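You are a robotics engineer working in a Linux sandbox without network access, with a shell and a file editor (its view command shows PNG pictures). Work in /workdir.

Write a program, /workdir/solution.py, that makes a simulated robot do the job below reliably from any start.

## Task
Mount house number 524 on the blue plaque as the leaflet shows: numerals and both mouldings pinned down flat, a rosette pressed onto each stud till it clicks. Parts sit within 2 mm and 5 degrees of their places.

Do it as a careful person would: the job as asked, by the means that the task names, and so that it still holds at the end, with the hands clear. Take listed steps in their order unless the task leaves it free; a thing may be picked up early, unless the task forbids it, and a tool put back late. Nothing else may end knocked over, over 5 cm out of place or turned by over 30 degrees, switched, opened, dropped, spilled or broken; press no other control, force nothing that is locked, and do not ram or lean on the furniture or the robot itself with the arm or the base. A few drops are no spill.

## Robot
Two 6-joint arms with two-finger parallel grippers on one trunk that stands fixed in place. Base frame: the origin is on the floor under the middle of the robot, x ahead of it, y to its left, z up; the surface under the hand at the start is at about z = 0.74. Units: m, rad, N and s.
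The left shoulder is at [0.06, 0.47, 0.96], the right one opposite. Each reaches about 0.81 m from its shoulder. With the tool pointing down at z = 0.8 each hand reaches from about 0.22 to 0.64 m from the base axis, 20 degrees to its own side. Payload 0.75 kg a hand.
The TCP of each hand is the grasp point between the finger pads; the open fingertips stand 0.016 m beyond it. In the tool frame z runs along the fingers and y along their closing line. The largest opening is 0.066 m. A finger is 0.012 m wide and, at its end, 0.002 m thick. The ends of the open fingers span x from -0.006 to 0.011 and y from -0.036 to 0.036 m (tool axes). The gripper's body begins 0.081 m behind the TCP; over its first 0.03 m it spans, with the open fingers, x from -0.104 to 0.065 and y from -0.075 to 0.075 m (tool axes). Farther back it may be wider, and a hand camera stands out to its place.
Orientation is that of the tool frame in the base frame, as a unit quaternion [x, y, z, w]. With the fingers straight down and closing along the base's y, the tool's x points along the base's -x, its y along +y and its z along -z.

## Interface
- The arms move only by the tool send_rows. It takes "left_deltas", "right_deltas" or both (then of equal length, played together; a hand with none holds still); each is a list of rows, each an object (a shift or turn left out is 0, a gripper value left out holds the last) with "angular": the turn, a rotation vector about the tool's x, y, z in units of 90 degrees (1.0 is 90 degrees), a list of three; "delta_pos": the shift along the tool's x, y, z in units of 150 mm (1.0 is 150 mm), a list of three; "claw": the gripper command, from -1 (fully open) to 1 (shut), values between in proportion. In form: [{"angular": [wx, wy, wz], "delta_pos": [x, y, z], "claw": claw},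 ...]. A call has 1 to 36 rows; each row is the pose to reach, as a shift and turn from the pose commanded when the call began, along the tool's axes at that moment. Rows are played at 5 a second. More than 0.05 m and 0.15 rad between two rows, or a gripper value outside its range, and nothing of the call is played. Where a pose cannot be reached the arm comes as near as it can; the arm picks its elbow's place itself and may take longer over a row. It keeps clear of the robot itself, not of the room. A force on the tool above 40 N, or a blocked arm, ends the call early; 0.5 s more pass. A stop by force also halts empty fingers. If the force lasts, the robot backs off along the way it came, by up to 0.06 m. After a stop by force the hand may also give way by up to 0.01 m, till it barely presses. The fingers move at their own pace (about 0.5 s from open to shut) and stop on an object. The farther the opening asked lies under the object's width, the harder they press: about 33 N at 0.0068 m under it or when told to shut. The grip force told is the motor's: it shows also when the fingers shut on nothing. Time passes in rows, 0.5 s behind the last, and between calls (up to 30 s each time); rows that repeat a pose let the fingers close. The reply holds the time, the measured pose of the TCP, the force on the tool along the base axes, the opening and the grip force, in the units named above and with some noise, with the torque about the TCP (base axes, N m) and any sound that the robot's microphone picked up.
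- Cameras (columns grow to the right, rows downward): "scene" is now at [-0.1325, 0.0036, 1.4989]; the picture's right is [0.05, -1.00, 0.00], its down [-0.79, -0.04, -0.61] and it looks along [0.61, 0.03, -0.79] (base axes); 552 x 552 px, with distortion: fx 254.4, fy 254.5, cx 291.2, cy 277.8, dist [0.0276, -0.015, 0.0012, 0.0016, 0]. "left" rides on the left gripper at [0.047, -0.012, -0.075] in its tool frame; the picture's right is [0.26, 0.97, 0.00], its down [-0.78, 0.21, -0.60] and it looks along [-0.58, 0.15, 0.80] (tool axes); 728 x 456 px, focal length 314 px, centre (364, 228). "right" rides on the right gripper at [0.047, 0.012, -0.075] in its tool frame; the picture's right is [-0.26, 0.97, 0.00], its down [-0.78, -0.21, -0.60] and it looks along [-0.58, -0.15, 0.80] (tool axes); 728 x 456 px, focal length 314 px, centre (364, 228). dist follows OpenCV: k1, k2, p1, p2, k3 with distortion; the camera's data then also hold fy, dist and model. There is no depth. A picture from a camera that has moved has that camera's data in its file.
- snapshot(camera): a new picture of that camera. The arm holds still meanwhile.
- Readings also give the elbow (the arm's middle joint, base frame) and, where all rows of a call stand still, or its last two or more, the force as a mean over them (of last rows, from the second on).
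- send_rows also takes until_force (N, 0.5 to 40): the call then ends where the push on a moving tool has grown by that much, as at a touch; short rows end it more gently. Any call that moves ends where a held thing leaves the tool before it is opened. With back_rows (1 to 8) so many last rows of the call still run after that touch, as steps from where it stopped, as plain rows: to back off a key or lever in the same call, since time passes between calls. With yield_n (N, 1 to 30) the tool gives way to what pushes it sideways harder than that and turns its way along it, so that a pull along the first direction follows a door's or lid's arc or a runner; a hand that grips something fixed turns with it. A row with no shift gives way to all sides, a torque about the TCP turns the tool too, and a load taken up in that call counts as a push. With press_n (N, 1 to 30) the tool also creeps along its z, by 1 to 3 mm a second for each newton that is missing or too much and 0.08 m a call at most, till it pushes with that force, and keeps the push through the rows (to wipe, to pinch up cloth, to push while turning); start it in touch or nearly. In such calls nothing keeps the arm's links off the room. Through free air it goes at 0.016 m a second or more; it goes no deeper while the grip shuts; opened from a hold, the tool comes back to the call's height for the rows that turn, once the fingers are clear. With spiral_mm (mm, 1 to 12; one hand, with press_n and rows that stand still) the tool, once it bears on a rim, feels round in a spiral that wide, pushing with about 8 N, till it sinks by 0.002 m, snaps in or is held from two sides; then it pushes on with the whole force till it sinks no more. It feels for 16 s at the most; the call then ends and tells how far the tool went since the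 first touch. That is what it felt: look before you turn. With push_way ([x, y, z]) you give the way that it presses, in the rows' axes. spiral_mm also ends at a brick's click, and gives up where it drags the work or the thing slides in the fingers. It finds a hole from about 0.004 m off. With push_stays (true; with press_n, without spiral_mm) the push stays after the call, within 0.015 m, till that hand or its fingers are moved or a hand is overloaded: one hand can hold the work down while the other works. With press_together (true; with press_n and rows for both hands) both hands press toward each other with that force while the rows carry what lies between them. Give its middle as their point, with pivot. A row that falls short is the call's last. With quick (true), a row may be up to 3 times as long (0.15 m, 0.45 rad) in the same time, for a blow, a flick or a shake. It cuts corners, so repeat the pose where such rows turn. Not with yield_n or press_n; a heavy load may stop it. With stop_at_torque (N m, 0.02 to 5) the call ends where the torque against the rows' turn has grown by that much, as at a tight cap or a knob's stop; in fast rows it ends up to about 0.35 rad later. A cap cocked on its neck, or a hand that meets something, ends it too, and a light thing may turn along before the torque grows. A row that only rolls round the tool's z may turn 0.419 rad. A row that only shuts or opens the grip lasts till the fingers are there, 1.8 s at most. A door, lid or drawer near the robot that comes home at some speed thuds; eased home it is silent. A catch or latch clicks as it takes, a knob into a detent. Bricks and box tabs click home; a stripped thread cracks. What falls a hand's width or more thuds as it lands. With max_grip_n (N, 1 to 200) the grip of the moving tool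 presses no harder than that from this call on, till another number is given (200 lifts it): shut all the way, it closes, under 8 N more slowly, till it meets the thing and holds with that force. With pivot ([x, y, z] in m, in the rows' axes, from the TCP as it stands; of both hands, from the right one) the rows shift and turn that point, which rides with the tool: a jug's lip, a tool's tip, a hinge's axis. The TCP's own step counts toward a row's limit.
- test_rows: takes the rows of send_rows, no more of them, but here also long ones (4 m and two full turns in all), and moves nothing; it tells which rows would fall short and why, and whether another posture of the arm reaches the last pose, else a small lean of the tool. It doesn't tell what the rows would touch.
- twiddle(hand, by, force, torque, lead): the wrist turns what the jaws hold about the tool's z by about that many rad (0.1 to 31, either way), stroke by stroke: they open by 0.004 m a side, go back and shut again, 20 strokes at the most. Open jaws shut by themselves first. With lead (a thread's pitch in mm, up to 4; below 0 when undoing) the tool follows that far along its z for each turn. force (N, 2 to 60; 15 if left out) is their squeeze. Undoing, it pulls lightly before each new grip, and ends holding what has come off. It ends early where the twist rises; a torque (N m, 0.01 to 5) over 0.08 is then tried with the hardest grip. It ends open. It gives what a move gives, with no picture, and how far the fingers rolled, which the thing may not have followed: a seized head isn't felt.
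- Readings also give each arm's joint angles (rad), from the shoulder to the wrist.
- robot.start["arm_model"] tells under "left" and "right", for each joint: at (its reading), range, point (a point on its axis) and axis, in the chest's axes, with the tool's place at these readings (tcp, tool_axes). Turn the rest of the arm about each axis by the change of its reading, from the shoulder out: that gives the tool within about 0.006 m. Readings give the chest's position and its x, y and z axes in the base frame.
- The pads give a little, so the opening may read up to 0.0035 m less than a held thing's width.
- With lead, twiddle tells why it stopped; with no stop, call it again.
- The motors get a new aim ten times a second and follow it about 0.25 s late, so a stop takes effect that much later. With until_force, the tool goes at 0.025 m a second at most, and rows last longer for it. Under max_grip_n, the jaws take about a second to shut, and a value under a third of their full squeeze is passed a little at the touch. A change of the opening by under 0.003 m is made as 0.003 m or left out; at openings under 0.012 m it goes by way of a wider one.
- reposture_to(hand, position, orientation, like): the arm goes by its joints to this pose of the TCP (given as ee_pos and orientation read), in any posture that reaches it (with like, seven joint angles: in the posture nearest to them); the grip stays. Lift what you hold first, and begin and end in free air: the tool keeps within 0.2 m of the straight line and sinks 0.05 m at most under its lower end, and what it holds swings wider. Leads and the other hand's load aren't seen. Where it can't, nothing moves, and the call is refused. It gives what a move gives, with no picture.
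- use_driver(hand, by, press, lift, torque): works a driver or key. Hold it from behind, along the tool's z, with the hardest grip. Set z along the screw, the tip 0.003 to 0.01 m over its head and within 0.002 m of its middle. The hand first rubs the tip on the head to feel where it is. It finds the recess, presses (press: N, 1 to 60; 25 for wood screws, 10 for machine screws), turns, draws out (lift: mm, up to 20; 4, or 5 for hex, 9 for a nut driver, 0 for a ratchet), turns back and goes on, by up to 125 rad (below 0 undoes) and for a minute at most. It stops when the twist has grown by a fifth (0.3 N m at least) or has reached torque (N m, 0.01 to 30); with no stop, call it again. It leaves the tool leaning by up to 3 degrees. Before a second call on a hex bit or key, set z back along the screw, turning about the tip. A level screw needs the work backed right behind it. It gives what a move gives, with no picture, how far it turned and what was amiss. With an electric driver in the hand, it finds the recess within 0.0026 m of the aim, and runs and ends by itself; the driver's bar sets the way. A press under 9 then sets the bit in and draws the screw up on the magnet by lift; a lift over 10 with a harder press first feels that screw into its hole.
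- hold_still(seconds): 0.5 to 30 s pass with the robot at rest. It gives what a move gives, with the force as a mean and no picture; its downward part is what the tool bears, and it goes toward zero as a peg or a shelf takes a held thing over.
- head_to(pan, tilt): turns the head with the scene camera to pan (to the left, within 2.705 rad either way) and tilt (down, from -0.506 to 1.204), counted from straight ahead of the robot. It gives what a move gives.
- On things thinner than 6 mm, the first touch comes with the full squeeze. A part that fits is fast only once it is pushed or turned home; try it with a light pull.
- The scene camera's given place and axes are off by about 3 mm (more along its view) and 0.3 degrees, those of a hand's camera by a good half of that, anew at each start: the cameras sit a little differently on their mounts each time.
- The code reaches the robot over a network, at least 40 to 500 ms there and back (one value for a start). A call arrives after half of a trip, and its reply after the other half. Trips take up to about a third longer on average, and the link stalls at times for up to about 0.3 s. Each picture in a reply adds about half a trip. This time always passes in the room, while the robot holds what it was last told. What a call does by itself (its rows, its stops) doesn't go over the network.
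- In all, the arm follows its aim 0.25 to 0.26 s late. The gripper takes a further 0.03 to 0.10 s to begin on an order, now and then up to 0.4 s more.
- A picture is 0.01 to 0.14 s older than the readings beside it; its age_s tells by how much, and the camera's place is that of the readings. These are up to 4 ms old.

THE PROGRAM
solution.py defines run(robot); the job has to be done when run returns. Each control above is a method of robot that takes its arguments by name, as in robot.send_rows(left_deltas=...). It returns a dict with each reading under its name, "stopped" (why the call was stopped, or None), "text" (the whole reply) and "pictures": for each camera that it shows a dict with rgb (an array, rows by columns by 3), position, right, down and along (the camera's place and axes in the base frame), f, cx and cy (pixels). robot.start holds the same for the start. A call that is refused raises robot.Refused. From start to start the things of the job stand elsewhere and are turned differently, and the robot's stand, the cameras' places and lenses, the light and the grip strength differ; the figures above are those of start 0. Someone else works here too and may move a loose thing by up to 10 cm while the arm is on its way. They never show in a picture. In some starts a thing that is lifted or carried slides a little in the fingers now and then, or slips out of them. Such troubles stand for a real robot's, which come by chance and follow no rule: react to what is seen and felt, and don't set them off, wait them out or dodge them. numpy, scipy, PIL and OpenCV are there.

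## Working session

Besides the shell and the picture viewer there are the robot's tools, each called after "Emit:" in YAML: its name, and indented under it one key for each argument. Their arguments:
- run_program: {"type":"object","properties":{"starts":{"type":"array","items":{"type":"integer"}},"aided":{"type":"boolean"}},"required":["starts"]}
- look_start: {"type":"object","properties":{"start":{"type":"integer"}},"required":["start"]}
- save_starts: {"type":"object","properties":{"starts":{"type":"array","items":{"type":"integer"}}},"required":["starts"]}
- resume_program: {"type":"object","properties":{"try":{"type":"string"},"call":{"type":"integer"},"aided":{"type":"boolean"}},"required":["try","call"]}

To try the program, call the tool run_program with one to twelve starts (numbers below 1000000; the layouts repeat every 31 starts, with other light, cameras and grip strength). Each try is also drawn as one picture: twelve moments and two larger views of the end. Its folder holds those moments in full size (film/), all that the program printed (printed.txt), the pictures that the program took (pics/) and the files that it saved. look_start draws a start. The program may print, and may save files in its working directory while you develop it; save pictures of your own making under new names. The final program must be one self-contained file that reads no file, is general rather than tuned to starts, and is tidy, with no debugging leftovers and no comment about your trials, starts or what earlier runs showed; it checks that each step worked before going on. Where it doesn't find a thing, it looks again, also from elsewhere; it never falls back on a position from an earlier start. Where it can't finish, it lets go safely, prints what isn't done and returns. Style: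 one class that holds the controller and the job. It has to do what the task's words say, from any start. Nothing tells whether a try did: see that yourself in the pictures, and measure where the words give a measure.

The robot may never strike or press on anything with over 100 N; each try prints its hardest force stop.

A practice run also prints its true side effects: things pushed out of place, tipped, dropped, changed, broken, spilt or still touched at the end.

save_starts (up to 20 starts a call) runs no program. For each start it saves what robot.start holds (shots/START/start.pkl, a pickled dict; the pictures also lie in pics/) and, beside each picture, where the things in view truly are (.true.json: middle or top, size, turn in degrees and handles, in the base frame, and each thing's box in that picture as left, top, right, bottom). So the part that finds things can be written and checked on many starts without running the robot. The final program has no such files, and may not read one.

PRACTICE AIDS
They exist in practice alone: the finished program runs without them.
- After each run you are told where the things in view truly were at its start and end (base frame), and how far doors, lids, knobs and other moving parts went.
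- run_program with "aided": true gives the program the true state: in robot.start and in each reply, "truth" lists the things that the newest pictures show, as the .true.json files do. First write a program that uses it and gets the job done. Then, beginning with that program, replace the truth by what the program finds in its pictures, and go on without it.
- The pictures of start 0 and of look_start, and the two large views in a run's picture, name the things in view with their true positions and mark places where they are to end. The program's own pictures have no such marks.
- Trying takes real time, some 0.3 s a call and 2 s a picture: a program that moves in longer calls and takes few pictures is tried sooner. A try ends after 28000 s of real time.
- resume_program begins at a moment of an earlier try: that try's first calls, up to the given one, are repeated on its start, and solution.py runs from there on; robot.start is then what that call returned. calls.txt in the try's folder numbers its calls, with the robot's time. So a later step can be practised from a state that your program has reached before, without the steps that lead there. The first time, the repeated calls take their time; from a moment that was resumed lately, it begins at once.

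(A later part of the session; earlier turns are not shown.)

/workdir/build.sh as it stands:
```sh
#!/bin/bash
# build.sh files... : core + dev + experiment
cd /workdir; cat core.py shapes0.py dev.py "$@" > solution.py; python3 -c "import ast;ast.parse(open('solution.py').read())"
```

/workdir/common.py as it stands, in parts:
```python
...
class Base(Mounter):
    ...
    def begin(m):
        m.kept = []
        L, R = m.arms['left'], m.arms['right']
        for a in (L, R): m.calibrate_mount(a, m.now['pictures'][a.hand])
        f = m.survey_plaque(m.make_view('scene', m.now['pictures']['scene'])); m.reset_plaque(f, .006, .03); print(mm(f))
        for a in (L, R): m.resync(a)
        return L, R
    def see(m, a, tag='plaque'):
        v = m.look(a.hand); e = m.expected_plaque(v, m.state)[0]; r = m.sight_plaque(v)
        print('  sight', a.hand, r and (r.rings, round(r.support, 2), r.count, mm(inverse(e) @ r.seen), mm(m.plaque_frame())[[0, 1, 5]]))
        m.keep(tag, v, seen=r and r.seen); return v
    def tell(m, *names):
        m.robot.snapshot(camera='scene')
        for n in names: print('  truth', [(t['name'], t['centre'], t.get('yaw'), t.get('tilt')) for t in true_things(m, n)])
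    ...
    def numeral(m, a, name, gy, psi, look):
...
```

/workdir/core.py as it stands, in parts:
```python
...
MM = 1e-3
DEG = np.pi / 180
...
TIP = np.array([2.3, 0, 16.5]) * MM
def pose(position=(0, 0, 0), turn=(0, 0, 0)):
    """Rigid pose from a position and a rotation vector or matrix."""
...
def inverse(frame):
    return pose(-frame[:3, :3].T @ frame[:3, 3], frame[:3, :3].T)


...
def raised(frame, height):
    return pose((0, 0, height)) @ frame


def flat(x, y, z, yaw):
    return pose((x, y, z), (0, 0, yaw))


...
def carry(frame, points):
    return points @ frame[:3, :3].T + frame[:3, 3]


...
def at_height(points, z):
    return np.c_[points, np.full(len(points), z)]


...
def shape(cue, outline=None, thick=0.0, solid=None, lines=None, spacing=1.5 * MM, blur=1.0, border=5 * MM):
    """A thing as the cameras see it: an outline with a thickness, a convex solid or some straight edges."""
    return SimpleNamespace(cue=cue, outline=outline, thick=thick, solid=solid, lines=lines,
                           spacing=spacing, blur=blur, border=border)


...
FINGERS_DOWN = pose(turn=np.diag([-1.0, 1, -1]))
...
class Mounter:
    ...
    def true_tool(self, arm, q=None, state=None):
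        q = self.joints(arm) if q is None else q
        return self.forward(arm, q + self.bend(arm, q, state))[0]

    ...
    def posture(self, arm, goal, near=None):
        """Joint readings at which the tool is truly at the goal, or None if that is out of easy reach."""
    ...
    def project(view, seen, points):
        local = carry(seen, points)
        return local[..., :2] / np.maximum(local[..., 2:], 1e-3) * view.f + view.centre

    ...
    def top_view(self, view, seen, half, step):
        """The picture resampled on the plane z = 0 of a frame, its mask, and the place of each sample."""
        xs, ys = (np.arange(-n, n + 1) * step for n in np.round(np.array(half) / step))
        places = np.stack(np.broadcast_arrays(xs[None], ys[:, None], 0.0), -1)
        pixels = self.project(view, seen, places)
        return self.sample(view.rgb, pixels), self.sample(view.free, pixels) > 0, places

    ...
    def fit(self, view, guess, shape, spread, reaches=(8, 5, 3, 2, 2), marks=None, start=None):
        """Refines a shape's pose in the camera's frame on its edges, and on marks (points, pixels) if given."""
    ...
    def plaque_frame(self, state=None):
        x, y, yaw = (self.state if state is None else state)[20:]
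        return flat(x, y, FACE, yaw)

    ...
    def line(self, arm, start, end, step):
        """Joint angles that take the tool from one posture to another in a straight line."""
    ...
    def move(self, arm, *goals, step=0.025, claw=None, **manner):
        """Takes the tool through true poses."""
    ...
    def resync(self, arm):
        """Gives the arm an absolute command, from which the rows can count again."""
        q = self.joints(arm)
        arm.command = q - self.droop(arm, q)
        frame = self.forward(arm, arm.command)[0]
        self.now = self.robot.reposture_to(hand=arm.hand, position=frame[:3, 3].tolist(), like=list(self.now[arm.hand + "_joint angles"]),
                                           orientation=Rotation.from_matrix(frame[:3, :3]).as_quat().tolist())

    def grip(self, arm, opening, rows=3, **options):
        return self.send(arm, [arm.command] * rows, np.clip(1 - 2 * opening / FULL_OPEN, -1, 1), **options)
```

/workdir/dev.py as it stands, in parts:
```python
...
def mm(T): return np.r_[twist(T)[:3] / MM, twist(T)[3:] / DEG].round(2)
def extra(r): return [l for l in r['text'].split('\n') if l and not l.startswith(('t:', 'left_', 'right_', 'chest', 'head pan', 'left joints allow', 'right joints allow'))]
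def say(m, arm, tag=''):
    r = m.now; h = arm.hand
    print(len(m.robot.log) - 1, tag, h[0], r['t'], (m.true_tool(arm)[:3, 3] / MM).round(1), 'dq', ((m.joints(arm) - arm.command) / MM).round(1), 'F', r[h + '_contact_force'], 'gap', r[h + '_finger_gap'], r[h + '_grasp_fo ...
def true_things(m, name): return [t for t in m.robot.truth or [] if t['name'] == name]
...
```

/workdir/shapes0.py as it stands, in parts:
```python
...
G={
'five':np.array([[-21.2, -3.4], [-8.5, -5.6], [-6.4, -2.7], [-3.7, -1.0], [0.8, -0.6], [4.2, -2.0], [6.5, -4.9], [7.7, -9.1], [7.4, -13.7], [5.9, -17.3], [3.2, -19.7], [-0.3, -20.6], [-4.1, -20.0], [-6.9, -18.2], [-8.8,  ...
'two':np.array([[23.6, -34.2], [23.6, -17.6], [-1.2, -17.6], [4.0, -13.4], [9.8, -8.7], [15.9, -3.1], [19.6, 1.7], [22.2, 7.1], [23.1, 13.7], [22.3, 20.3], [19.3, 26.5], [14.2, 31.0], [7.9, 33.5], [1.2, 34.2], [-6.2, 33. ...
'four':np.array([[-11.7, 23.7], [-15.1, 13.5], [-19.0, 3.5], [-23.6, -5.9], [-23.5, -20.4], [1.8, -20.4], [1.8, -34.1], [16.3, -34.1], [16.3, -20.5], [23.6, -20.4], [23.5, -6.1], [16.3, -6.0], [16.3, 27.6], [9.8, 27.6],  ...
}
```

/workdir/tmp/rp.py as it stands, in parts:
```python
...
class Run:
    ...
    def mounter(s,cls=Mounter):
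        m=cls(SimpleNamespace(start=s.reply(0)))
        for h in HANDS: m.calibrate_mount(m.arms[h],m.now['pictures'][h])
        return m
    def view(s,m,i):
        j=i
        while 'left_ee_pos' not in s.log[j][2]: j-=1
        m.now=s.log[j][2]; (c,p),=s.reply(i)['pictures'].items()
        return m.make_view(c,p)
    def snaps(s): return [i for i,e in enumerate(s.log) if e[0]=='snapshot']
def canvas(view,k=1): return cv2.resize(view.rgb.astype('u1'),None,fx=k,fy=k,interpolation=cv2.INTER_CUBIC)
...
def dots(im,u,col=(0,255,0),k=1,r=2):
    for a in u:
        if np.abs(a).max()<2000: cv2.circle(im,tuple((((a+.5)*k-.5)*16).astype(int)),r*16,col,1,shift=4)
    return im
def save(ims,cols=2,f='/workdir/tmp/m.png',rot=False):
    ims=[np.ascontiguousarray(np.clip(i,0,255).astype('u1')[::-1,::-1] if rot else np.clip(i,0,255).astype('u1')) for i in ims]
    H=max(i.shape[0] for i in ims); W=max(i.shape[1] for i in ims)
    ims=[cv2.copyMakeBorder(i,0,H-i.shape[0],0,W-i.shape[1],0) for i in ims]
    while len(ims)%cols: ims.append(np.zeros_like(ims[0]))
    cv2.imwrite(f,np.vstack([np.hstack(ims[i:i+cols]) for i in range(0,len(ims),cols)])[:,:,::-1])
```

Emit:
run_program:
  starts: [10]
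  aided: true

```text
start 10: the program ran to its end; ended at 17 s after 12 calls; force stops 0; side effects: none; picture: runs/018_start10/film.png
truly, at the start (base frame, m): blue house plaque middle [0.458, 0.094, 0.752], turned 143.0 degrees; numeral five middle [0.602, 0.338, 0.755], turned -90.0 degrees; numeral two middle [0.492, 0.374, 0.755], turned -90.0 degrees; numeral four middle [0.602, 0.494, 0.755], turned -90.0 degrees; gold moulding middle [0.55, -0.232, 0.755], turned 5.0 degrees; gold moulding middle [0.555, -0.287, 0.755], turned 5.0 degrees; gold rosette middle [0.475, -0.369, 0.75], turned 95.0 degrees; gold rosette middle [0.532, -0.364, 0.75], turned 95.0 degrees; gold rosette middle [0.59, -0.359, 0.75], turned 95.0 degrees; gold rosette middle [0.648, -0.354, 0.75], turned 95.0 degrees; trim tray middle [0.556, -0.302, 0.747], turned -85.0 degrees; orange t-shirt middle [0.497, -0.54, 0.775], its own corners (two of the hem, then the upper outer ends) [[0.417, -0.535, 0.742], [0.492, -0.517, 0.741], [0.514, -0.638, 0.741], [0.436, -0.467, 0.743]], the middle of its top edge [0.589, -0.592, 0.742], 17% lying open; numeral three middle [0.492, 0.458, 0.755], turned -90.0 degrees; numeral tray middle [0.547, 0.416, 0.747], turned -90.0 degrees
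truly, at the end (base frame, m): blue house plaque middle [0.458, 0.094, 0.752], turned 143.0 degrees; numeral five middle [0.602, 0.338, 0.755], turned -90.0 degrees; numeral two middle [0.492, 0.374, 0.755], turned -90.0 degrees; numeral four middle [0.602, 0.494, 0.755], turned -90.0 degrees; gold moulding middle [0.55, -0.232, 0.755], turned 5.0 degrees; gold moulding middle [0.555, -0.287, 0.755], turned 5.0 degrees; gold rosette middle [0.475, -0.369, 0.75], turned 95.0 degrees; gold rosette middle [0.532, -0.364, 0.75], turned 95.0 degrees; gold rosette middle [0.59, -0.359, 0.75], turned 95.0 degrees; gold rosette middle [0.648, -0.354, 0.75], turned 95.0 degrees; numeral three middle [0.492, 0.458, 0.755], turned -90.0 degrees; numeral tray middle [0.547, 0.416, 0.747], turned -90.0 degrees; numeral seven middle [0.602, 0.417, 0.755], turned -90.0 degrees; trim tray middle [0.556, -0.302, 0.747], turned -85.0 degrees; orange t-shirt middle [0.497, -0.54, 0.775], its own corners (two of the hem, then the upper outer ends) [[0.417, -0.535, 0.742], [0.492, -0.517, 0.741], [0.514, -0.638, 0.741], [0.436, -0.467, 0.743]], the middle of its top edge [0.589, -0.592, 0.742], 17% lying open; house number leaflet middle [0.822, 0.161, 0.873], turned -90.0 degrees
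[465.39 100.78 758.     0.     0.   142.66]
  sight left (7, np.float64(0.82), 136, array([-0.81,  6.8 ,  1.39,  2.08,  1.45,  2.19]), array([462.6 , 103.23, 142.83]))
  sight left (8, np.float64(1.0), 166, array([ 1.03, -0.3 , -0.87, -0.32, -0.11, -0.08]), array([460.91, 103.54, 143.58]))
  sight left (7, np.float64(1.0), 150, array([-0.45, -0.13, -0.67, -0.08, -0.11, -0.01]), array([459.77, 104.87, 143.42]))
  sight left (7, np.float64(0.96), 103, array([-0.94, -0.2 ,  0.35,  0.1 ,  0.15,  0.03]), array([459.27, 105.01, 143.66]))
Traceback (most recent call last):
  File "solution.py", line 630, in run
    try: m.go()
         ~~~~^^
  File "solution.py", line 678, in go
    held = m.numeral(L, name, gy, -90 * DEG, down(.46, .38, .95))
  File "solution.py", line 665, in numeral
    m.move(a, raised(T @ local, .03)); v = m.look(a.hand)
    ~~~~~~^^^^^^^^^^^^^^^^^^^^^^^^^^^
  File "solution.py", line 562, in move
    raise ValueError("out of reach")
ValueError: out of reach
```

```bash
cd /workdir && head -48 runs/018*/printed.txt | cut -c1-260
```

```text
[465.39 100.78 758.     0.     0.   142.66]
  sight left (7, np.float64(0.82), 136, array([-0.81,  6.8 ,  1.39,  2.08,  1.45,  2.19]), array([462.6 , 103.23, 142.83]))
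  sight left (8, np.float64(1.0), 166, array([ 1.03, -0.3 , -0.87, -0.32, -0.11, -0.08]), array([460.91, 103.54, 143.58]))
  sight left (7, np.float64(1.0), 150, array([-0.45, -0.13, -0.67, -0.08, -0.11, -0.01]), array([459.77, 104.87, 143.42]))
  sight left (7, np.float64(0.96), 103, array([-0.94, -0.2 ,  0.35,  0.1 ,  0.15,  0.03]), array([459.27, 105.01, 143.66]))
Traceback (most recent call last):
  File "solution.py", line 630, in run
    try: m.go()
         ~~~~^^
  File "solution.py", line 678, in go
    held = m.numeral(L, name, gy, -90 * DEG, down(.46, .38, .95))
  File "solution.py", line 665, in numeral
    m.move(a, raised(T @ local, .03)); v = m.look(a.hand)
    ~~~~~~^^^^^^^^^^^^^^^^^^^^^^^^^^^
  File "solution.py", line 562, in move
    raise ValueError("out of reach")
ValueError: out of reach
```

```bash
cd /workdir && sed -i 's/gy, -90 \* DEG/gy, 90 * DEG/' expF.py && ./build.sh common.py expF.py
```

```text
(no output)
```

Emit:
run_program:
  starts: [10]
  aided: true

```text
start 10: the program ran to its end; ended at 117 s after 69 calls; force stops 0; side effects: none; picture: runs/019_start10/film.png
truly, at the start (base frame, m): blue house plaque middle [0.458, 0.094, 0.752], turned 143.0 degrees; numeral five middle [0.602, 0.338, 0.755], turned -90.0 degrees; numeral two middle [0.492, 0.374, 0.755], turned -90.0 degrees; numeral four middle [0.602, 0.494, 0.755], turned -90.0 degrees; gold moulding middle [0.55, -0.232, 0.755], turned 5.0 degrees; gold moulding middle [0.555, -0.287, 0.755], turned 5.0 degrees; gold rosette middle [0.475, -0.369, 0.75], turned 95.0 degrees; gold rosette middle [0.532, -0.364, 0.75], turned 95.0 degrees; gold rosette middle [0.59, -0.359, 0.75], turned 95.0 degrees; gold rosette middle [0.648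, -0.354, 0.75], turned 95.0 degrees; trim tray middle [0.556, -0.302, 0.747], turned -85.0 degrees; orange t-shirt middle [0.497, -0.54, 0.775], its own corners (two of the hem, then the upper outer ends) [[0.417, -0.535, 0.742], [0.492, -0.517, 0.741], [0.514, -0.638, 0.741], [0.436, -0.467, 0.743]], the middle of its top edge [0.589, -0.592, 0.742], 17% lying open; numeral three middle [0.492, 0.458, 0.755], turned -90.0 degrees; numeral tray middle [0.547, 0.416, 0.747], turned -90.0 degrees
truly, at the end (base frame, m): blue house plaque middle [0.456, 0.095, 0.752], turned 143.0 degrees; numeral five middle [0.602, 0.338, 0.755], turned -90.0 degrees; numeral two middle [0.464, 0.105, 0.76], turned 143.0 degrees; numeral four middle [0.407, 0.146, 0.76], turned 143.0 degrees; gold moulding middle [0.55, -0.232, 0.755], turned 5.0 degrees; gold moulding middle [0.555, -0.287, 0.755], turned 5.0 degrees; gold rosette middle [0.475, -0.369, 0.75], turned 95.0 degrees; gold rosette middle [0.532, -0.364, 0.75], turned 95.0 degrees; gold rosette middle [0.59, -0.359, 0.75], turned 95.0 degrees; gold rosette middle [0.648, -0.354, 0.75], turned 95.0 degrees; trim tray middle [0.556, -0.302, 0.747], turned -85.0 degrees; numeral tray middle [0.547, 0.416, 0.747], turned -90.0 degrees; house number leaflet middle [0.822, 0.161, 0.873], turned -90.0 degrees; numeral seven middle [0.602, 0.417, 0.755], turned -90.0 degrees; numeral three middle [0.492, 0.458, 0.755], turned -90.0 degrees; orange t-shirt middle [0.497, -0.54, 0.775], its own corners (two of the hem, then the upper outer ends) [[0.417, -0.535, 0.742], [0.492, -0.517, 0.741], [0.514, -0.638, 0.741], [0.436, -0.467, 0.743]], the middle of its top edge [0.589, -0.592, 0.742], 17% lying open
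143.0, 0)]
  truth [('numeral four', [0.409, 0.145, 0.76], 143.0, 0)]
38 open l 56.7 [420.3 150.3 775.1] dq [ -0.9 -23.9  -6.7  -0.3   6.4   0.2] F [-2.4, 3.5, 22.4] gap 0.0659 0.0  
    part [-8.63  0.21 -1.32  0.15  2.08  0.05]
39 up l 58.7 [414.6 155.7 807.8] dq [-2.2 31.9 10.2 -2.9  1.9  3.4] F [-0.2, 0.8, -5.3] gap 0.0659 0.0  
    part [-0.53 -0.79 31.35 -0.14 -0.01  0.15]
  sight left (3, np.float64(1.0), 90, array([ 0.3 , -0.95,  0.13, -0.16,  0.08,  0.  ]), array([462.59, 102.98, 142.56]))
mounted 0.9942528735632183 [ 0.   -0.58  1.66 -0.37 -0.2  -0.06]
  truth [('blue house plaque', [0.458, 0.094, 0.752], 143.0, 0)]
  truth [('numeral four', [0.409, 0.145, 0.76], 143.0, 0)]
50 grip l 75.7 [504.6 376.6 772.6] dq [-1.   6.7  5.5 -1.7 -1.5  0.5] F [3.3, -0.8, 5.4] gap 0.0447 29.3  
held 0.9716312056737588 [ 0.41  1.    0.82 -0.11  0.19  0.63]
  sight left None
held 0.9574468085106383 [ 0.02  0.04  0.06 -0.03  0.06  0.04]
56 0.019 l 87.1 [451.9  95.3 793.1] dq [ 2.8 14.   2.4 -0.9 10.8 -1.7] F [-8.2, 8.2, 1.7] gap 0.0447 28.6  
    part [ 4.25 -0.67 16.53 -0.13 -0.72  0.02]
57 0.015 l 88.6 [453.8  93.5 792.8] dq [-2.3 12.2 -1.9 -0.9 10.7  2.2] F [-2.2, 2.9, 2.8] gap 0.0447 28.3  
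    part [ 1.54 -0.34 16.15 -0.05 -0.03  0.13]
58 0.011 l 90.2 [453.7  93.5 788.2] dq [-2.4 11.3 -0.4 -1.2  8.1  4.1] F [2.6, -1.6, 2.5] gap 0.0447 29.1  
    part [ 1.59 -0.33 11.57 -0.05  0.11  0.11]
  sight left None
60 0.008 l 92.0 [453.5  93.5 786.2] dq [-0.2  8.9 -0.6 -0.6  9.9  5.3] F [-1.2, 1.9, 3.5] gap 0.0447 29.2  
    part [ 1.75 -0.19  9.56 -0.02  0.08  0.12]
61 spiral l 109.8 [453.8  92.5 773.4] dq [ -1.6  31.6   1.2   6.5 -17.7 -33.4] F [-15.0, 11.5, 13.1] gap 0.0445 27.9  ['the left tool went since the first touch: [-0.0005, -0.0002, -0.0031]']
    part [ 0.46  0.46 -3.37  0.37  0.24 -1.85]
held 1.0 [ 0.47 -0.3   3.27 -0.58 -0.23  2.25]
  truth [('blue house plaque', [0.457, 0.094, 0.752], 143.0, 0)]
  truth [('numeral two', [0.464, 0.103, 0.76], 143.0, 0)]
64 open l 111.8 [456.8  91.3 773.7] dq [ -3.1  32.5  -1.8   4.4 -28.9 -33. ] F [-0.8, -1.6, 9.8] gap 0.0657 0.4  
    part [-2.78 -0.37 -3.04  0.33  1.   -1.79]
65 up l 113.8 [460.8  97.2 789.5] dq [-17.6  68.2  13.1   4.4 -41.6 -45.4] F [7.8, -7.3, -5.2] gap 0.0655 0.2  
    part [-2.2  -7.49 12.82  0.19  0.45 -1.56]
  sight left None
mounted 1.0 [ 4.14 -1.01  0.55 -0.25 -0.08  0.47]
  truth [('blue house plaque', [0.456, 0.095, 0.752], 143.0, 0)]
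  truth [('numeral two', [0.464, 0.105, 0.76], 143.0, 0)]
```

```bash
cd /workdir && head -48 runs/019*/printed.txt | tail -43 | cut -c1-260
```

```text
17 grip l 25.6 [582.9 496.6 772.8] dq [ 1.7  9.8  5.5 -4.3  6.   1.1] F [-7.1, -1.0, 3.3] gap 0.046 28.9  
held 0.7763157894736842 [ 0.11  1.96  0.91  0.4  -0.14  0.06]
  sight left None
held 0.9802631578947368 [ 0.03 -0.15  0.2  -0.12 -0.03 -0.  ]
23 0.019 l 37.3 [411.7 154.8 797.4] dq [ 3.   6.1 -2.7 -1.   5.3  1.9] F [0.4, -0.8, 3.9] gap 0.046 28.4  
    part [-2.06  0.64 20.92 -0.02  0.33 -0.12]
24 0.015 l 39.2 [410.4 156.1 790.9] dq [ 3.8  6.9  1.2 -1.4  0.  -0.2] F [2.3, -0.8, 1.8] gap 0.046 29.2  
    part [-0.23  0.41 14.42 -0.05  0.17 -0.14]
25 0.011 l 40.7 [409.8 157.5 786.7] dq [ 3.2  8.3  7.5 -1.   6.1 -1.5] F [-6.6, 6.1, 3.2] gap 0.046 29.7  
    part [ 1.15 -0.31 10.27 -0.08 -0.32 -0.12]
  sight left (3, np.float64(1.0), 66, array([ 1.07, -1.16,  0.29, -0.13,  0.09, -0.01]), array([462.04, 103.47, 142.86]))
27 0.008 l 42.5 [414.4 155.1 785.2] dq [ 3.2  6.7 -0.8 -0.9  4.2  2.6] F [1.6, -1.0, 3.6] gap 0.046 28.8  
    part [-0.75 -0.14  8.74 -0.03  0.14  0.12]
28 0.005 l 44.0 [414.7 154.9 782.2] dq [-0.3  6.4 -0.2 -0.7  1.3  4.3] F [1.5, -1.9, 3.0] gap 0.046 29.0  
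    part [-1.19 -0.16  5.74 -0.01  0.29  0.13]
  sight left None
30 0.002 l 45.7 [414.2 155.1 779.9] dq [ 0.   3.9  1.6 -0.6  2.8  4.3] F [3.2, -2.1, 3.2] gap 0.046 28.8  
    part [-0.59 -0.04  3.47 -0.01  0.24  0.12]
31 -0.002 l 47.3 [414.4 155.2 777.9] dq [-0.1  2.   4.1 -1.1 12.6  2. ] F [-6.4, 5.5, 5.5] gap 0.046 29.5  
    part [-0.65 -0.16  1.42 -0.05  0.05 -0.02]
32 -0.006 l 49.2 [414.9 154.6 777.2] dq [-0.2 -5.6 -1.9 -0.4 14.   0.8] F [-1.2, 1.7, 16.1] gap 0.046 28.4  
    part [-1.46 -0.06  0.76  0.01  0.34  0.05]
  sight left None
34 -0.012 l 51.9 [415.2 154.4 775.6] dq [ -0.3 -15.3  -1.2  -0.2  20.2   0.6] F [-5.2, 4.7, 22.9] gap 0.046 29.3  
    part [-1.82 -0.04 -0.85  0.03  0.49  0.05]
35 -0.018 l 54.8 [415.1 154.3 774.1] dq [ -0.  -26.5   2.3  -0.1  24.5   0.5] F [-12.9, 12.8, 26.7] gap 0.046 29.2  
    part [-1.86  0.11 -2.38  0.05  0.68  0.03]
held 0.993421052631579 [ 0.01  0.02  2.98 -0.26 -0.73 -0.18]
  truth [('blue house plaque', [0.458, 0.094, 0.752], 143.0, 0)]
  truth [('numeral four', [0.409, 0.145, 0.76], 143.0, 0)]
38 open l 56.7 [420.3 150.3 775.1] dq [ -0.9 -23.9  -6.7  -0.3   6.4   0.2] F [-2.4, 3.5, 22.4] gap 0.0659 0.0  
    part [-8.63  0.21 -1.32  0.15  2.08  0.05]
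39 up l 58.7 [414.6 155.7 807.8] dq [-2.2 31.9 10.2 -2.9  1.9  3.4] F [-0.2, 0.8, -5.3] gap 0.0659 0.0  
    part [-0.53 -0.79 31.35 -0.14 -0.01  0.15]
  sight left (3, np.float64(1.0), 90, array([ 0.3 , -0.95,  0.13, -0.16,  0.08,  0.  ]), array([462.59, 102.98, 142.56]))
mounted 0.9942528735632183 [ 0.   -0.58  1.66 -0.37 -0.2  -0.06]
  truth [('blue house plaque', [0.458, 0.094, 0.752], 143.0, 0)]
  truth [('numeral four', [0.409, 0.145, 0.76], 143.0, 0)]
50 grip l 75.7 [504.6 376.6 772.6] dq [-1.   6.7  5.5 -1.7 -1.5  0.5] F [3.3, -0.8, 5.4] gap 0.0447 29.3  
held 0.9716312056737588 [ 0.41  1.    0.82 -0.11  0.19  0.63]
  sight left None
held 0.9574468085106383 [ 0.02  0.04  0.06 -0.03  0.06  0.04]
56 0.019 l 87.1 [451.9  95.3 793.1] dq [ 2.8 14.   2.4 -0.9 10.8 -1.7] F [-8.2, 8.2, 1.7] gap 0.0447 28.6  
```

```bash
cd /workdir/tmp && python3 - <<'E'
from rp import *
r=Run(19); m=r.mounter()
print(r.snaps())
seen=set()
for e in r.log[::-1]:
    for t in e[2].get('truth') or []:
        if t['name'] not in seen and 'shirt' not in t['name']: seen.add(t['name']); print({k:v for k,v in t.items() if k!='box'})
save([r.view(m,i).rgb for i in (26,36,40,67)],2)
E
```

```text
[4, 6, 8, 10, 12, 14, 20, 22, 26, 29, 33, 36, 37, 41, 43, 45, 47, 53, 55, 59, 62, 63, 67, 69]
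{'name': 'blue house plaque', 'centre': [0.456, 0.095, 0.752], 'size': [0.38, 0.154, 0.024], 'yaw': 143.0, 'tilt': 0, 'foot_top_z': [0.74, 0.764]}
{'name': 'numeral five', 'centre': [0.602, 0.338, 0.755], 'size': [0.047, 0.068, 0.02], 'yaw': -90.0, 'tilt': 0, 'foot_top_z': [0.745, 0.765]}
{'name': 'numeral two', 'centre': [0.464, 0.105, 0.76], 'size': [0.047, 0.068, 0.02], 'yaw': 143.0, 'tilt': 0, 'foot_top_z': [0.75, 0.77]}
{'name': 'numeral four', 'centre': [0.407, 0.146, 0.76], 'size': [0.047, 0.068, 0.02], 'yaw': 143.0, 'tilt': 0, 'foot_top_z': [0.75, 0.77]}
{'name': 'gold moulding', 'centre': [0.55, -0.232, 0.755], 'size': [0.23, 0.012, 0.02], 'yaw': 5.0, 'tilt': 0, 'foot_top_z': [0.745, 0.765]}
{'name': 'gold rosette', 'centre': [0.475, -0.369, 0.75], 'size': [0.02, 0.02, 0.012], 'yaw': 95.0, 'tilt': 0, 'foot_top_z': [0.744, 0.756]}
{'name': 'trim tray', 'centre': [0.556, -0.302, 0.747], 'size': [0.23, 0.28, 0.015], 'yaw': -85.0, 'tilt': 0, 'foot_top_z': [0.74, 0.754]}
{'name': 'numeral tray', 'centre': [0.547, 0.416, 0.747], 'size': [0.23, 0.24, 0.015], 'yaw': -90.0, 'tilt': 0, 'foot_top_z': [0.74, 0.754]}
{'name': 'house number leaflet', 'centre': [0.822, 0.161, 0.873], 'size': [0.42, 0.193, 0.265], 'yaw': -90.0, 'tilt': 0, 'foot_top_z': [0.74, 1.005]}
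{'name': 'numeral seven', 'centre': [0.602, 0.417, 0.755], 'size': [0.047, 0.068, 0.02], 'yaw': -90.0, 'tilt': 0, 'foot_top_z': [0.745, 0.765]}
{'name': 'numeral three', 'centre': [0.492, 0.458, 0.755], 'size': [0.047, 0.068, 0.02], 'yaw': -90.0, 'tilt': 0, 'foot_top_z': [0.745, 0.765]}Traceback (most recent call last):
  File "<stdin>", line 8, in <module>
  File "/workdir/tmp/rp.py", line 28, in view
    m.now=s.log[j][2]; (c,p),=s.reply(i)['pictures'].items()
                       ^^^^^^
ValueError: not enough values to unpack (expected 1, got 0)
```

View /workdir/tmp/m.png

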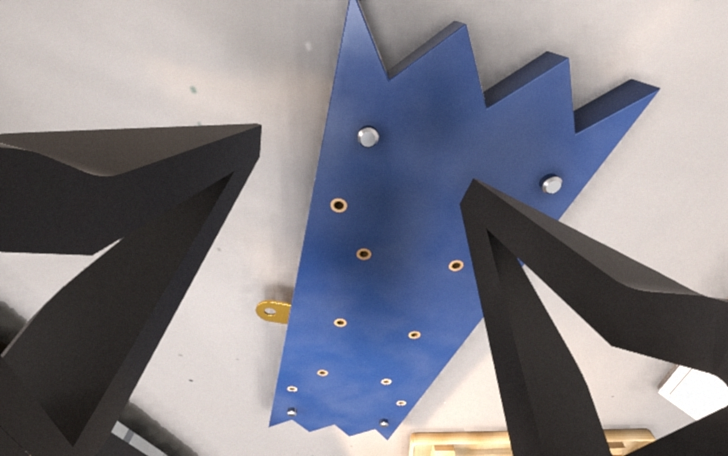

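```bash
cd /workdir/tmp && python3 - <<'E'
from rp import *
r=Run(19); m=r.mounter()
save([r.view(m,i).rgb for i in (22,36,41,67)],2)
E
```

```text
(no output)
```

View /workdir/tmp/m.png

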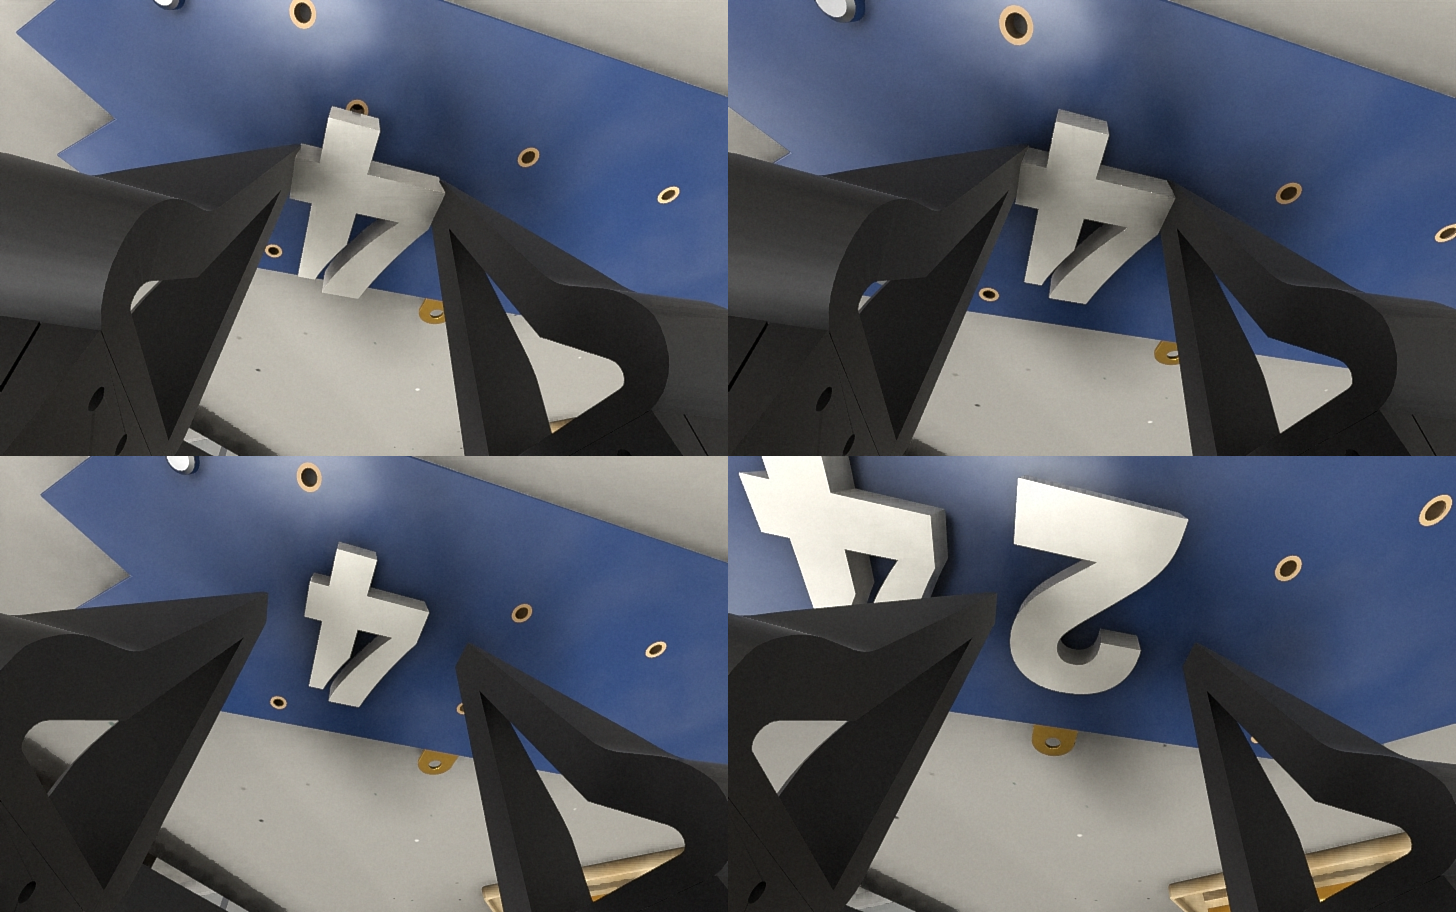

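```bash
cd /workdir/tmp && python3 - <<'E'
from rp import *
from shapes0 import G
r=Run(19); m=r.mounter()
def down(x, y, z, yaw=0.0, tilt=0.0): return flat(x, y, z, yaw) @ pose(turn=(0, -tilt, 0)) @ FINGERS_DOWN
ims=[]
for call,name,gy in ((22,'four',-.0128),(55,'two',.012)):
    v=r.view(m,call); L=m.arms['left']; held=inverse(down(0,gy,-.006,90*DEG)@pose(-TIP))
    f=m.fit(v,inverse(L.mount)@held,shape(whiteness,G[name],0),[.003]*3+[.03]*3,(12,8,5,3,2,2)); print(f.support)
    k=4; im=canvas(v,k)
    for t,c in ((0,(0,255,0)),(.010,(255,0,0)),(.012,(255,255,0))):
        dots(im,m.project(v,f.seen,at_height(G[name],-t)),c,k,2)
    ims.append(im[80*k:260*k,260*k:470*k])
save(ims,2)
E
```

```text
0.9802631578947368
0.9574468085106383
```

View /workdir/tmp/m.png

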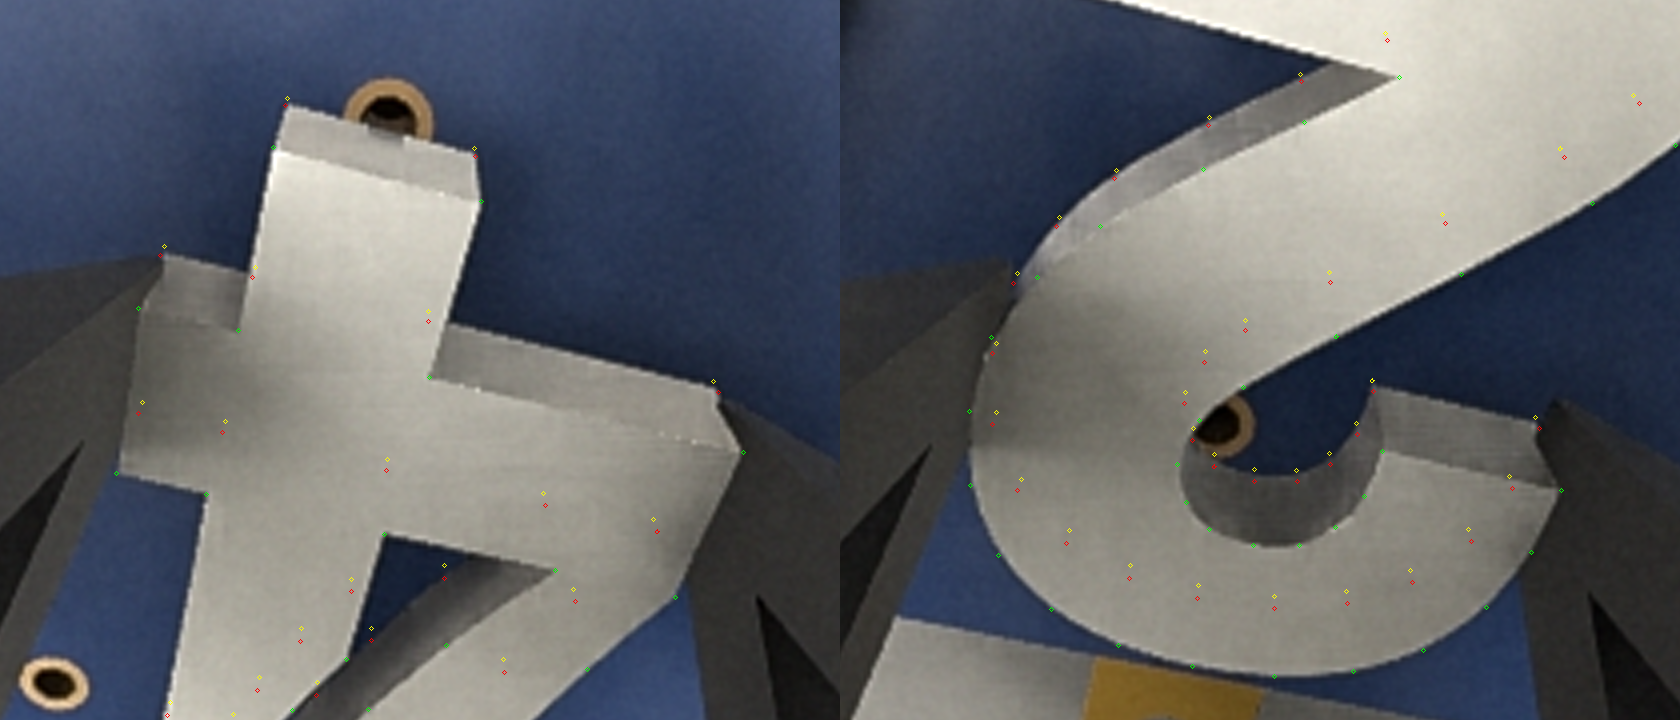

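```bash
cd /workdir && cat > expG.py <<'E'
class Ex(Base):
    def touch(m, a, p, deep, tag, yaw=-.7):
        g = down(*p, yaw) @ pose(-TIP)
        m.move(a, raised(g, .025)); m.move(a, raised(g, .008), step=.003, ease=2, learn=.5)
        for d in deep:
            m.move(a, raised(g, -d), step=.002); print(tag, d, ((carry(m.true_tool(a), TIP) - p) / MM).round(2), m.now[a.hand + '_contact_force'], extra(m.now) or '')
        m.move(a, raised(g, .025), step=.008)
    def go(m):
        L, R = m.begin()
        for g in [down(.40, .1, .9), down(.44, .13, .85, -1.0), down(.44, .15, .82, -.6, 0), down(.42, .12, .84, .6, 0)]:
            m.move(L, g); m.see(L)
        name, x, gy = 'four', .07, -.0128
        held = m.numeral(L, name, gy, 90 * DEG, down(.46, .38, .95))
        def goal(h): return m.plaque_frame() @ pose((x, 0, .010 + h)) @ inverse(held)
        m.move(L, goal(.05), goal(.024)); v = m.see(L)
        def where(tag): say(m, L, tag); print('    part', mm(inverse(m.plaque_frame() @ pose((x, 0, .01))) @ m.true_tool(L) @ held))
        for h in (.019, .014, .005):
            m.move(L, goal(h), step=.002, ease=2, learn=.6 * (h > .01)); where(h)
            if h in (.014,): m.see(L, name)
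        m.grip(L, .058); m.move(L, goal(.03), step=.006); m.see(L); m.tell('numeral four'); print(true_things(m, 'numeral four'))
        m.grip(L, 0); P = m.plaque_frame()
        m.touch(L, carry(P, np.array([.07, .095, -.018])), [.004, .008], 'table')
        m.touch(L, carry(P, np.array([.07, .05, 0])), [.004, .008], 'face')
        m.touch(L, carry(P, np.array([.145, .048, .006])), [.004, .008], 'stud')
        m.touch(L, carry(P, np.array([.078, -.012, .01])), [.002, .004, .008, .014, .02, .026, .032, .038, .044, .05], 'four'); m.tell('numeral four'); print(true_things(m, 'numeral four'))
        m.resync(L); m.touch(L, carry(P, np.array([.078, -.012, .01])), [.004, .008], 'four')
        m.grip(L, .066)
        for g in [down(.36, .2, .80, -.9, .4), down(.38, .2, .80, -.9, .5), down(.34, .1, .80, .7, .4)]:
            if m.posture(L, g) is not None: m.move(L, g); m.see(L)
E
./build.sh common.py expG.py
```

```text
(no output)
```

Emit:
run_program:
  starts: [10]
  aided: true

```text
start 10: the program ran to its end; ended at 139 s after 73 calls; force stops 6, the hardest at 46 N; side effects: none; picture: runs/020_start10/film.png
truly, at the start (base frame, m): blue house plaque middle [0.458, 0.094, 0.752], turned 143.0 degrees; numeral five middle [0.602, 0.338, 0.755], turned -90.0 degrees; numeral two middle [0.492, 0.374, 0.755], turned -90.0 degrees; numeral four middle [0.602, 0.494, 0.755], turned -90.0 degrees; gold moulding middle [0.55, -0.232, 0.755], turned 5.0 degrees; gold moulding middle [0.555, -0.287, 0.755], turned 5.0 degrees; gold rosette middle [0.475, -0.369, 0.75], turned 95.0 degrees; gold rosette middle [0.532, -0.364, 0.75], turned 95.0 degrees; gold rosette middle [0.59, -0.359, 0.75], turned 95.0 degrees; gold rosette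 middle [0.648, -0.354, 0.75], turned 95.0 degrees; trim tray middle [0.556, -0.302, 0.747], turned -85.0 degrees; orange t-shirt middle [0.497, -0.54, 0.775], its own corners (two of the hem, then the upper outer ends) [[0.417, -0.535, 0.742], [0.492, -0.517, 0.741], [0.514, -0.638, 0.741], [0.436, -0.467, 0.743]], the middle of its top edge [0.589, -0.592, 0.742], 17% lying open; numeral three middle [0.492, 0.458, 0.755], turned -90.0 degrees; numeral tray middle [0.547, 0.416, 0.747], turned -90.0 degrees
truly, at the end (base frame, m): blue house plaque middle [0.461, 0.09, 0.752], turned 143.0 degrees; numeral five middle [0.602, 0.338, 0.755], turned -90.0 degrees; numeral two middle [0.492, 0.374, 0.755], turned -90.0 degrees; numeral four middle [0.413, 0.142, 0.76], turned 143.0 degrees; gold moulding middle [0.55, -0.232, 0.755], turned 5.0 degrees; gold moulding middle [0.555, -0.287, 0.755], turned 5.0 degrees; gold rosette middle [0.475, -0.369, 0.75], turned 95.0 degrees; gold rosette middle [0.532, -0.364, 0.75], turned 95.0 degrees; gold rosette middle [0.59, -0.359, 0.75], turned 95.0 degrees; gold rosette middle [0.648, -0.354, 0.75], turned 95.0 degrees; trim tray middle [0.556, -0.302, 0.747], turned -85.0 degrees; numeral tray middle [0.547, 0.416, 0.747], turned -90.0 degrees; numeral three middle [0.492, 0.458, 0.755], turned -90.0 degrees; numeral seven middle [0.602, 0.417, 0.755], turned -90.0 degrees; orange t-shirt middle [0.497, -0.54, 0.775], its own corners (two of the hem, then the upper outer ends) [[0.417, -0.535, 0.742], [0.492, -0.517, 0.741], [0.514, -0.638, 0.741], [0.436, -0.467, 0.743]], the middle of its top edge [0.589, -0.592, 0.742], 17% lying open
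-0.89 -0.59] [0.3, 0.8, 17.6] 
stud 0.004 [-0.36 -0.29 -1.05] [-1.7, 1.7, 13.4] 
stud 0.008 [-0.17 -0.48 -1.29] [-2.3, 3.5, 21.3] 
four 0.002 [-0.66  0.63  0.23] [0.5, 0.0, 12.1] 
four 0.004 [ 1.02 -0.47  0.28] [-2.9, 2.6, 12.8] 
four 0.008 [ 1.19 -0.53  0.16] [-3.5, 2.8, 18.3] 
four 0.014 [ 1.41 -0.66 -0.06] [-4.6, 5.6, 30.0] 
four 0.02 [ 2.71 -1.91  0.29] [-8.8, 7.3, 22.6] ['stops so far: 1, the hardest at 46 N', 'stopped in row 11 (left hand): the force on the tool passed its limit at 46 N (the readings are from after the stop); the commanded pose is now the measured one']
four 0.026 [ 4.45 -2.85  0.62] [-0.9, -0.1, 5.4] ['stops so far: 2, the hardest at 46 N', 'stopped in row 15 (left hand): the force on the tool passed its limit at 41 N (the readings are from after the stop); the commanded pose is now the measured one']
four 0.032 [ 9.66 -7.62  0.8 ] [-0.5, -1.1, 4.2] ['stops so far: 3, the hardest at 46 N', 'stopped in row 18 (left hand): the force on the tool passed its limit at 40 N (the readings are from after the stop); the commanded pose is now the measured one']
four 0.038 [10.85 -8.55  0.7 ] [0.0, -0.6, 5.6] ['stops so far: 4, the hardest at 46 N', 'stopped in row 20 (left hand): the force on the tool passed its limit at 40 N (the readings are from after the stop); the commanded pose is now the measured one']
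four 0.044 [11.97 -9.75  0.94] [0.8, 0.3, 4.3] ['stops so far: 5, the hardest at 46 N', 'stopped in row 20 (left hand): the force on the tool passed its limit at 40 N (the readings are from after the stop); the commanded pose is now the measured one']
four 0.05 [ 14.28 -11.29   1.09] [0.3, -0.6, 5.9] ['stops so far: 6, the hardest at 46 N', 'stopped in row 19 (left hand): the force on the tool passed its limit at 42 N (the readings are from after the stop); the commanded pose is now the measured one']
  truth [('numeral four', [0.413, 0.142, 0.76], 143.0, 0)]
[{'name': 'numeral four', 'centre': [0.413, 0.142, 0.76], 'size': [0.047, 0.068, 0.02], 'yaw': 143.0, 'tilt': 0, 'foot_top_z': [0.75, 0.77]}]
four 0.004 [-0.25  0.4   0.4 ] [-2.0, 2.1, 16.2] ['stops so far: 6, the hardest at 46 N']
four 0.008 [ 0.81 -0.06  0.25] [-13.9, 13.0, 18.8] ['stops so far: 6, the hardest at 46 N']
  sight left (7, np.float64(0.95), 226, array([-6.35,  2.44,  0.81,  0.08,  0.  , -0.2 ]), array([456.18, 108.22, 143.17]))
  sight left (7, np.float64(0.96), 190, array([-0.61, -0.98, -1.39, -0.1 , -0.4 ,  0.17]), array([456.92, 108.09, 143.15]))
  sight left None
```

```bash
cd /workdir && tail -n +6 runs/020*/printed.txt | head -30 | cut -c1-260
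```

```text
17 grip l 25.6 [585.4 496.7 775.8] dq [-1.9  6.1  1.4  0.1  4.3 -3.6] F [-8.2, -0.8, 5.2] gap 0.046 28.9  
held 0.8866666666666667 [ 0.12 -0.55 -2.19 -0.11  0.01  0.07]
  sight left None
23 0.019 l 36.8 [409.4 154.2 798.4] dq [ 1.4  8.  -2.5 -0.1  6.5 -2.2] F [-0.1, 0.3, 3.4] gap 0.046 29.0  
    part [-0.27  0.32 18.71  0.08 -0.12 -0.17]
24 0.014 l 38.5 [409.3 154.3 793.1] dq [-0.2  9.8 -4.2  1.8  7.6 -0.2] F [2.6, -2.1, 3.2] gap 0.046 29.3  
    part [-0.2   0.23 13.43  0.07 -0.13  0.21]
  sight left None
26 0.005 l 40.9 [409.5 154.8 784.4] dq [-1.2  9.  -2.4  1.8  5.1  1.8] F [1.5, -1.0, 3.3] gap 0.046 28.8  
    part [-0.1  -0.25  4.71  0.08  0.03  0.26]
  sight left (3, np.float64(0.98), 80, array([ 1.1 , -1.41,  0.33, -0.16,  0.07, -0.01]), array([462.56, 102.97, 142.75]))
  truth [('numeral four', [0.409, 0.145, 0.76], 143.0, 0)]
[{'name': 'numeral four', 'centre': [0.409, 0.145, 0.76], 'size': [0.047, 0.068, 0.02], 'yaw': 143.0, 'tilt': 0, 'foot_top_z': [0.75, 0.77]}]
table 0.004 [ 2.33 -2.09 -1.47] [-4.4, 6.1, 5.8] 
table 0.008 [ 2.45 -2.21 -1.53] [0.2, 0.9, 10.6] 
face 0.004 [ 0.23 -0.18 -0.62] [-7.1, 8.4, 8.0] 
face 0.008 [ 1.2  -0.89 -0.59] [0.3, 0.8, 17.6] 
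stud 0.004 [-0.36 -0.29 -1.05] [-1.7, 1.7, 13.4] 
stud 0.008 [-0.17 -0.48 -1.29] [-2.3, 3.5, 21.3] 
four 0.002 [-0.66  0.63  0.23] [0.5, 0.0, 12.1] 
four 0.004 [ 1.02 -0.47  0.28] [-2.9, 2.6, 12.8] 
four 0.008 [ 1.19 -0.53  0.16] [-3.5, 2.8, 18.3] 
four 0.014 [ 1.41 -0.66 -0.06] [-4.6, 5.6, 30.0] 
four 0.02 [ 2.71 -1.91  0.29] [-8.8, 7.3, 22.6] ['stops so far: 1, the hardest at 46 N', 'stopped in row 11 (left hand): the force on the tool passed its limit at 46 N (the readings are from after the stop); the commanded pose is now the measured one']
four 0.026 [ 4.45 -2.85  0.62] [-0.9, -0.1, 5.4] ['stops so far: 2, the hardest at 46 N', 'stopped in row 15 (left hand): the force on the tool passed its limit at 41 N (the readings are from after the stop); the commanded pose is now the measured one']
four 0.032 [ 9.66 -7.62  0.8 ] [-0.5, -1.1, 4.2] ['stops so far: 3, the hardest at 46 N', 'stopped in row 18 (left hand): the force on the tool passed its limit at 40 N (the readings are from after the stop); the commanded pose is now the measured one']
four 0.038 [10.85 -8.55  0.7 ] [0.0, -0.6, 5.6] ['stops so far: 4, the hardest at 46 N', 'stopped in row 20 (left hand): the force on the tool passed its limit at 40 N (the readings are from after the stop); the commanded pose is now the measured one']
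four 0.044 [11.97 -9.75  0.94] [0.8, 0.3, 4.3] ['stops so far: 5, the hardest at 46 N', 'stopped in row 20 (left hand): the force on the tool passed its limit at 40 N (the readings are from after the stop); the commanded pose is now the measured one']
four 0.05 [ 14.28 -11.29   1.09] [0.3, -0.6, 5.9] ['stops so far: 6, the hardest at 46 N', 'stopped in row 19 (left hand): the force on the tool passed its limit at 42 N (the readings are from after the stop); the commanded pose is now the measured one']
  truth [('numeral four', [0.413, 0.142, 0.76], 143.0, 0)]
```

```bash
cd /workdir/tmp && cat > s1.py <<'E'
from rp import *
tiles={}
for n in (8,19,20,17):
    r=Run(n); m=r.mounter()
    for k in r.kept:
        if k.get('seen') is None: continue
        v=r.view(m,k['call'])
        for sx in (1,-1):
            for sy in (1,-1):
                S=k['seen']@pose((sx*.145,sy*.048,.0055)); d=np.linalg.norm(S[:3,3])
                if d>.2: continue
                rgb,free,pl=m.top_view(v,S,(.008,.008),.0001)
                if free.all():
                    im=rgb.copy(); cv2.circle(im,(80,80),42,(255,0,0),1); cv2.circle(im,(80,80),1,(255,0,0),1)
                    e=inverse(S)[:3,3]; cv2.line(im,(80,80),(int(80+e[0]/e[2]*55),int(80+e[1]/e[2]*55)),(0,255,0),1)
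                    cv2.putText(im,f'{sx} {sy} {d*1e3:.0f}',(2,12),0,.45,(255,255,0)); tiles.setdefault((sx,sy),[]).append((d,im))
ims=[]
for k,t in tiles.items(): ims+=[i for d,i in sorted(t,key=lambda a:a[0])[:8]]
save(ims,8)
E
python3 s1.py
```

```text
(no output)
```

View /workdir/tmp/m.png

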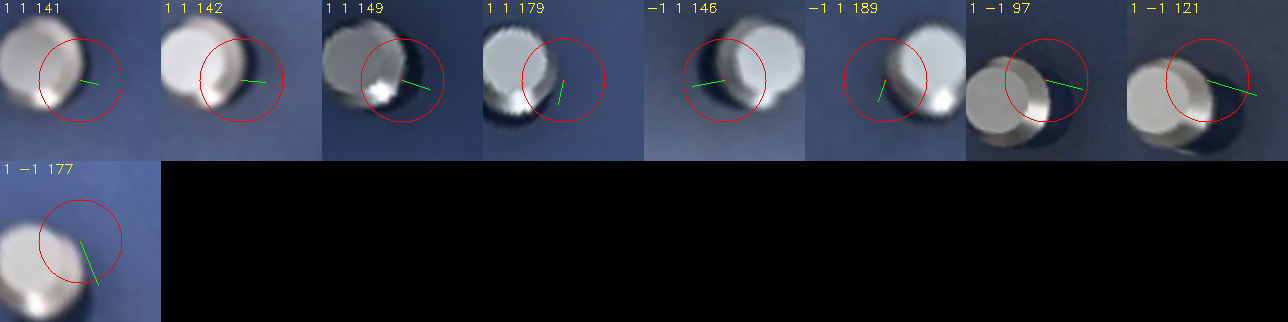

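```bash
cd /workdir/tmp && sed -i 's/sx\*.145,sy\*.048,.0055/sx*.140,sy*.046,.0055/; s/(80,80),42/(80,80),32/; s/d>.2:/d>.24:/' s1.py && python3 s1.py
```

```text
(no output)
```

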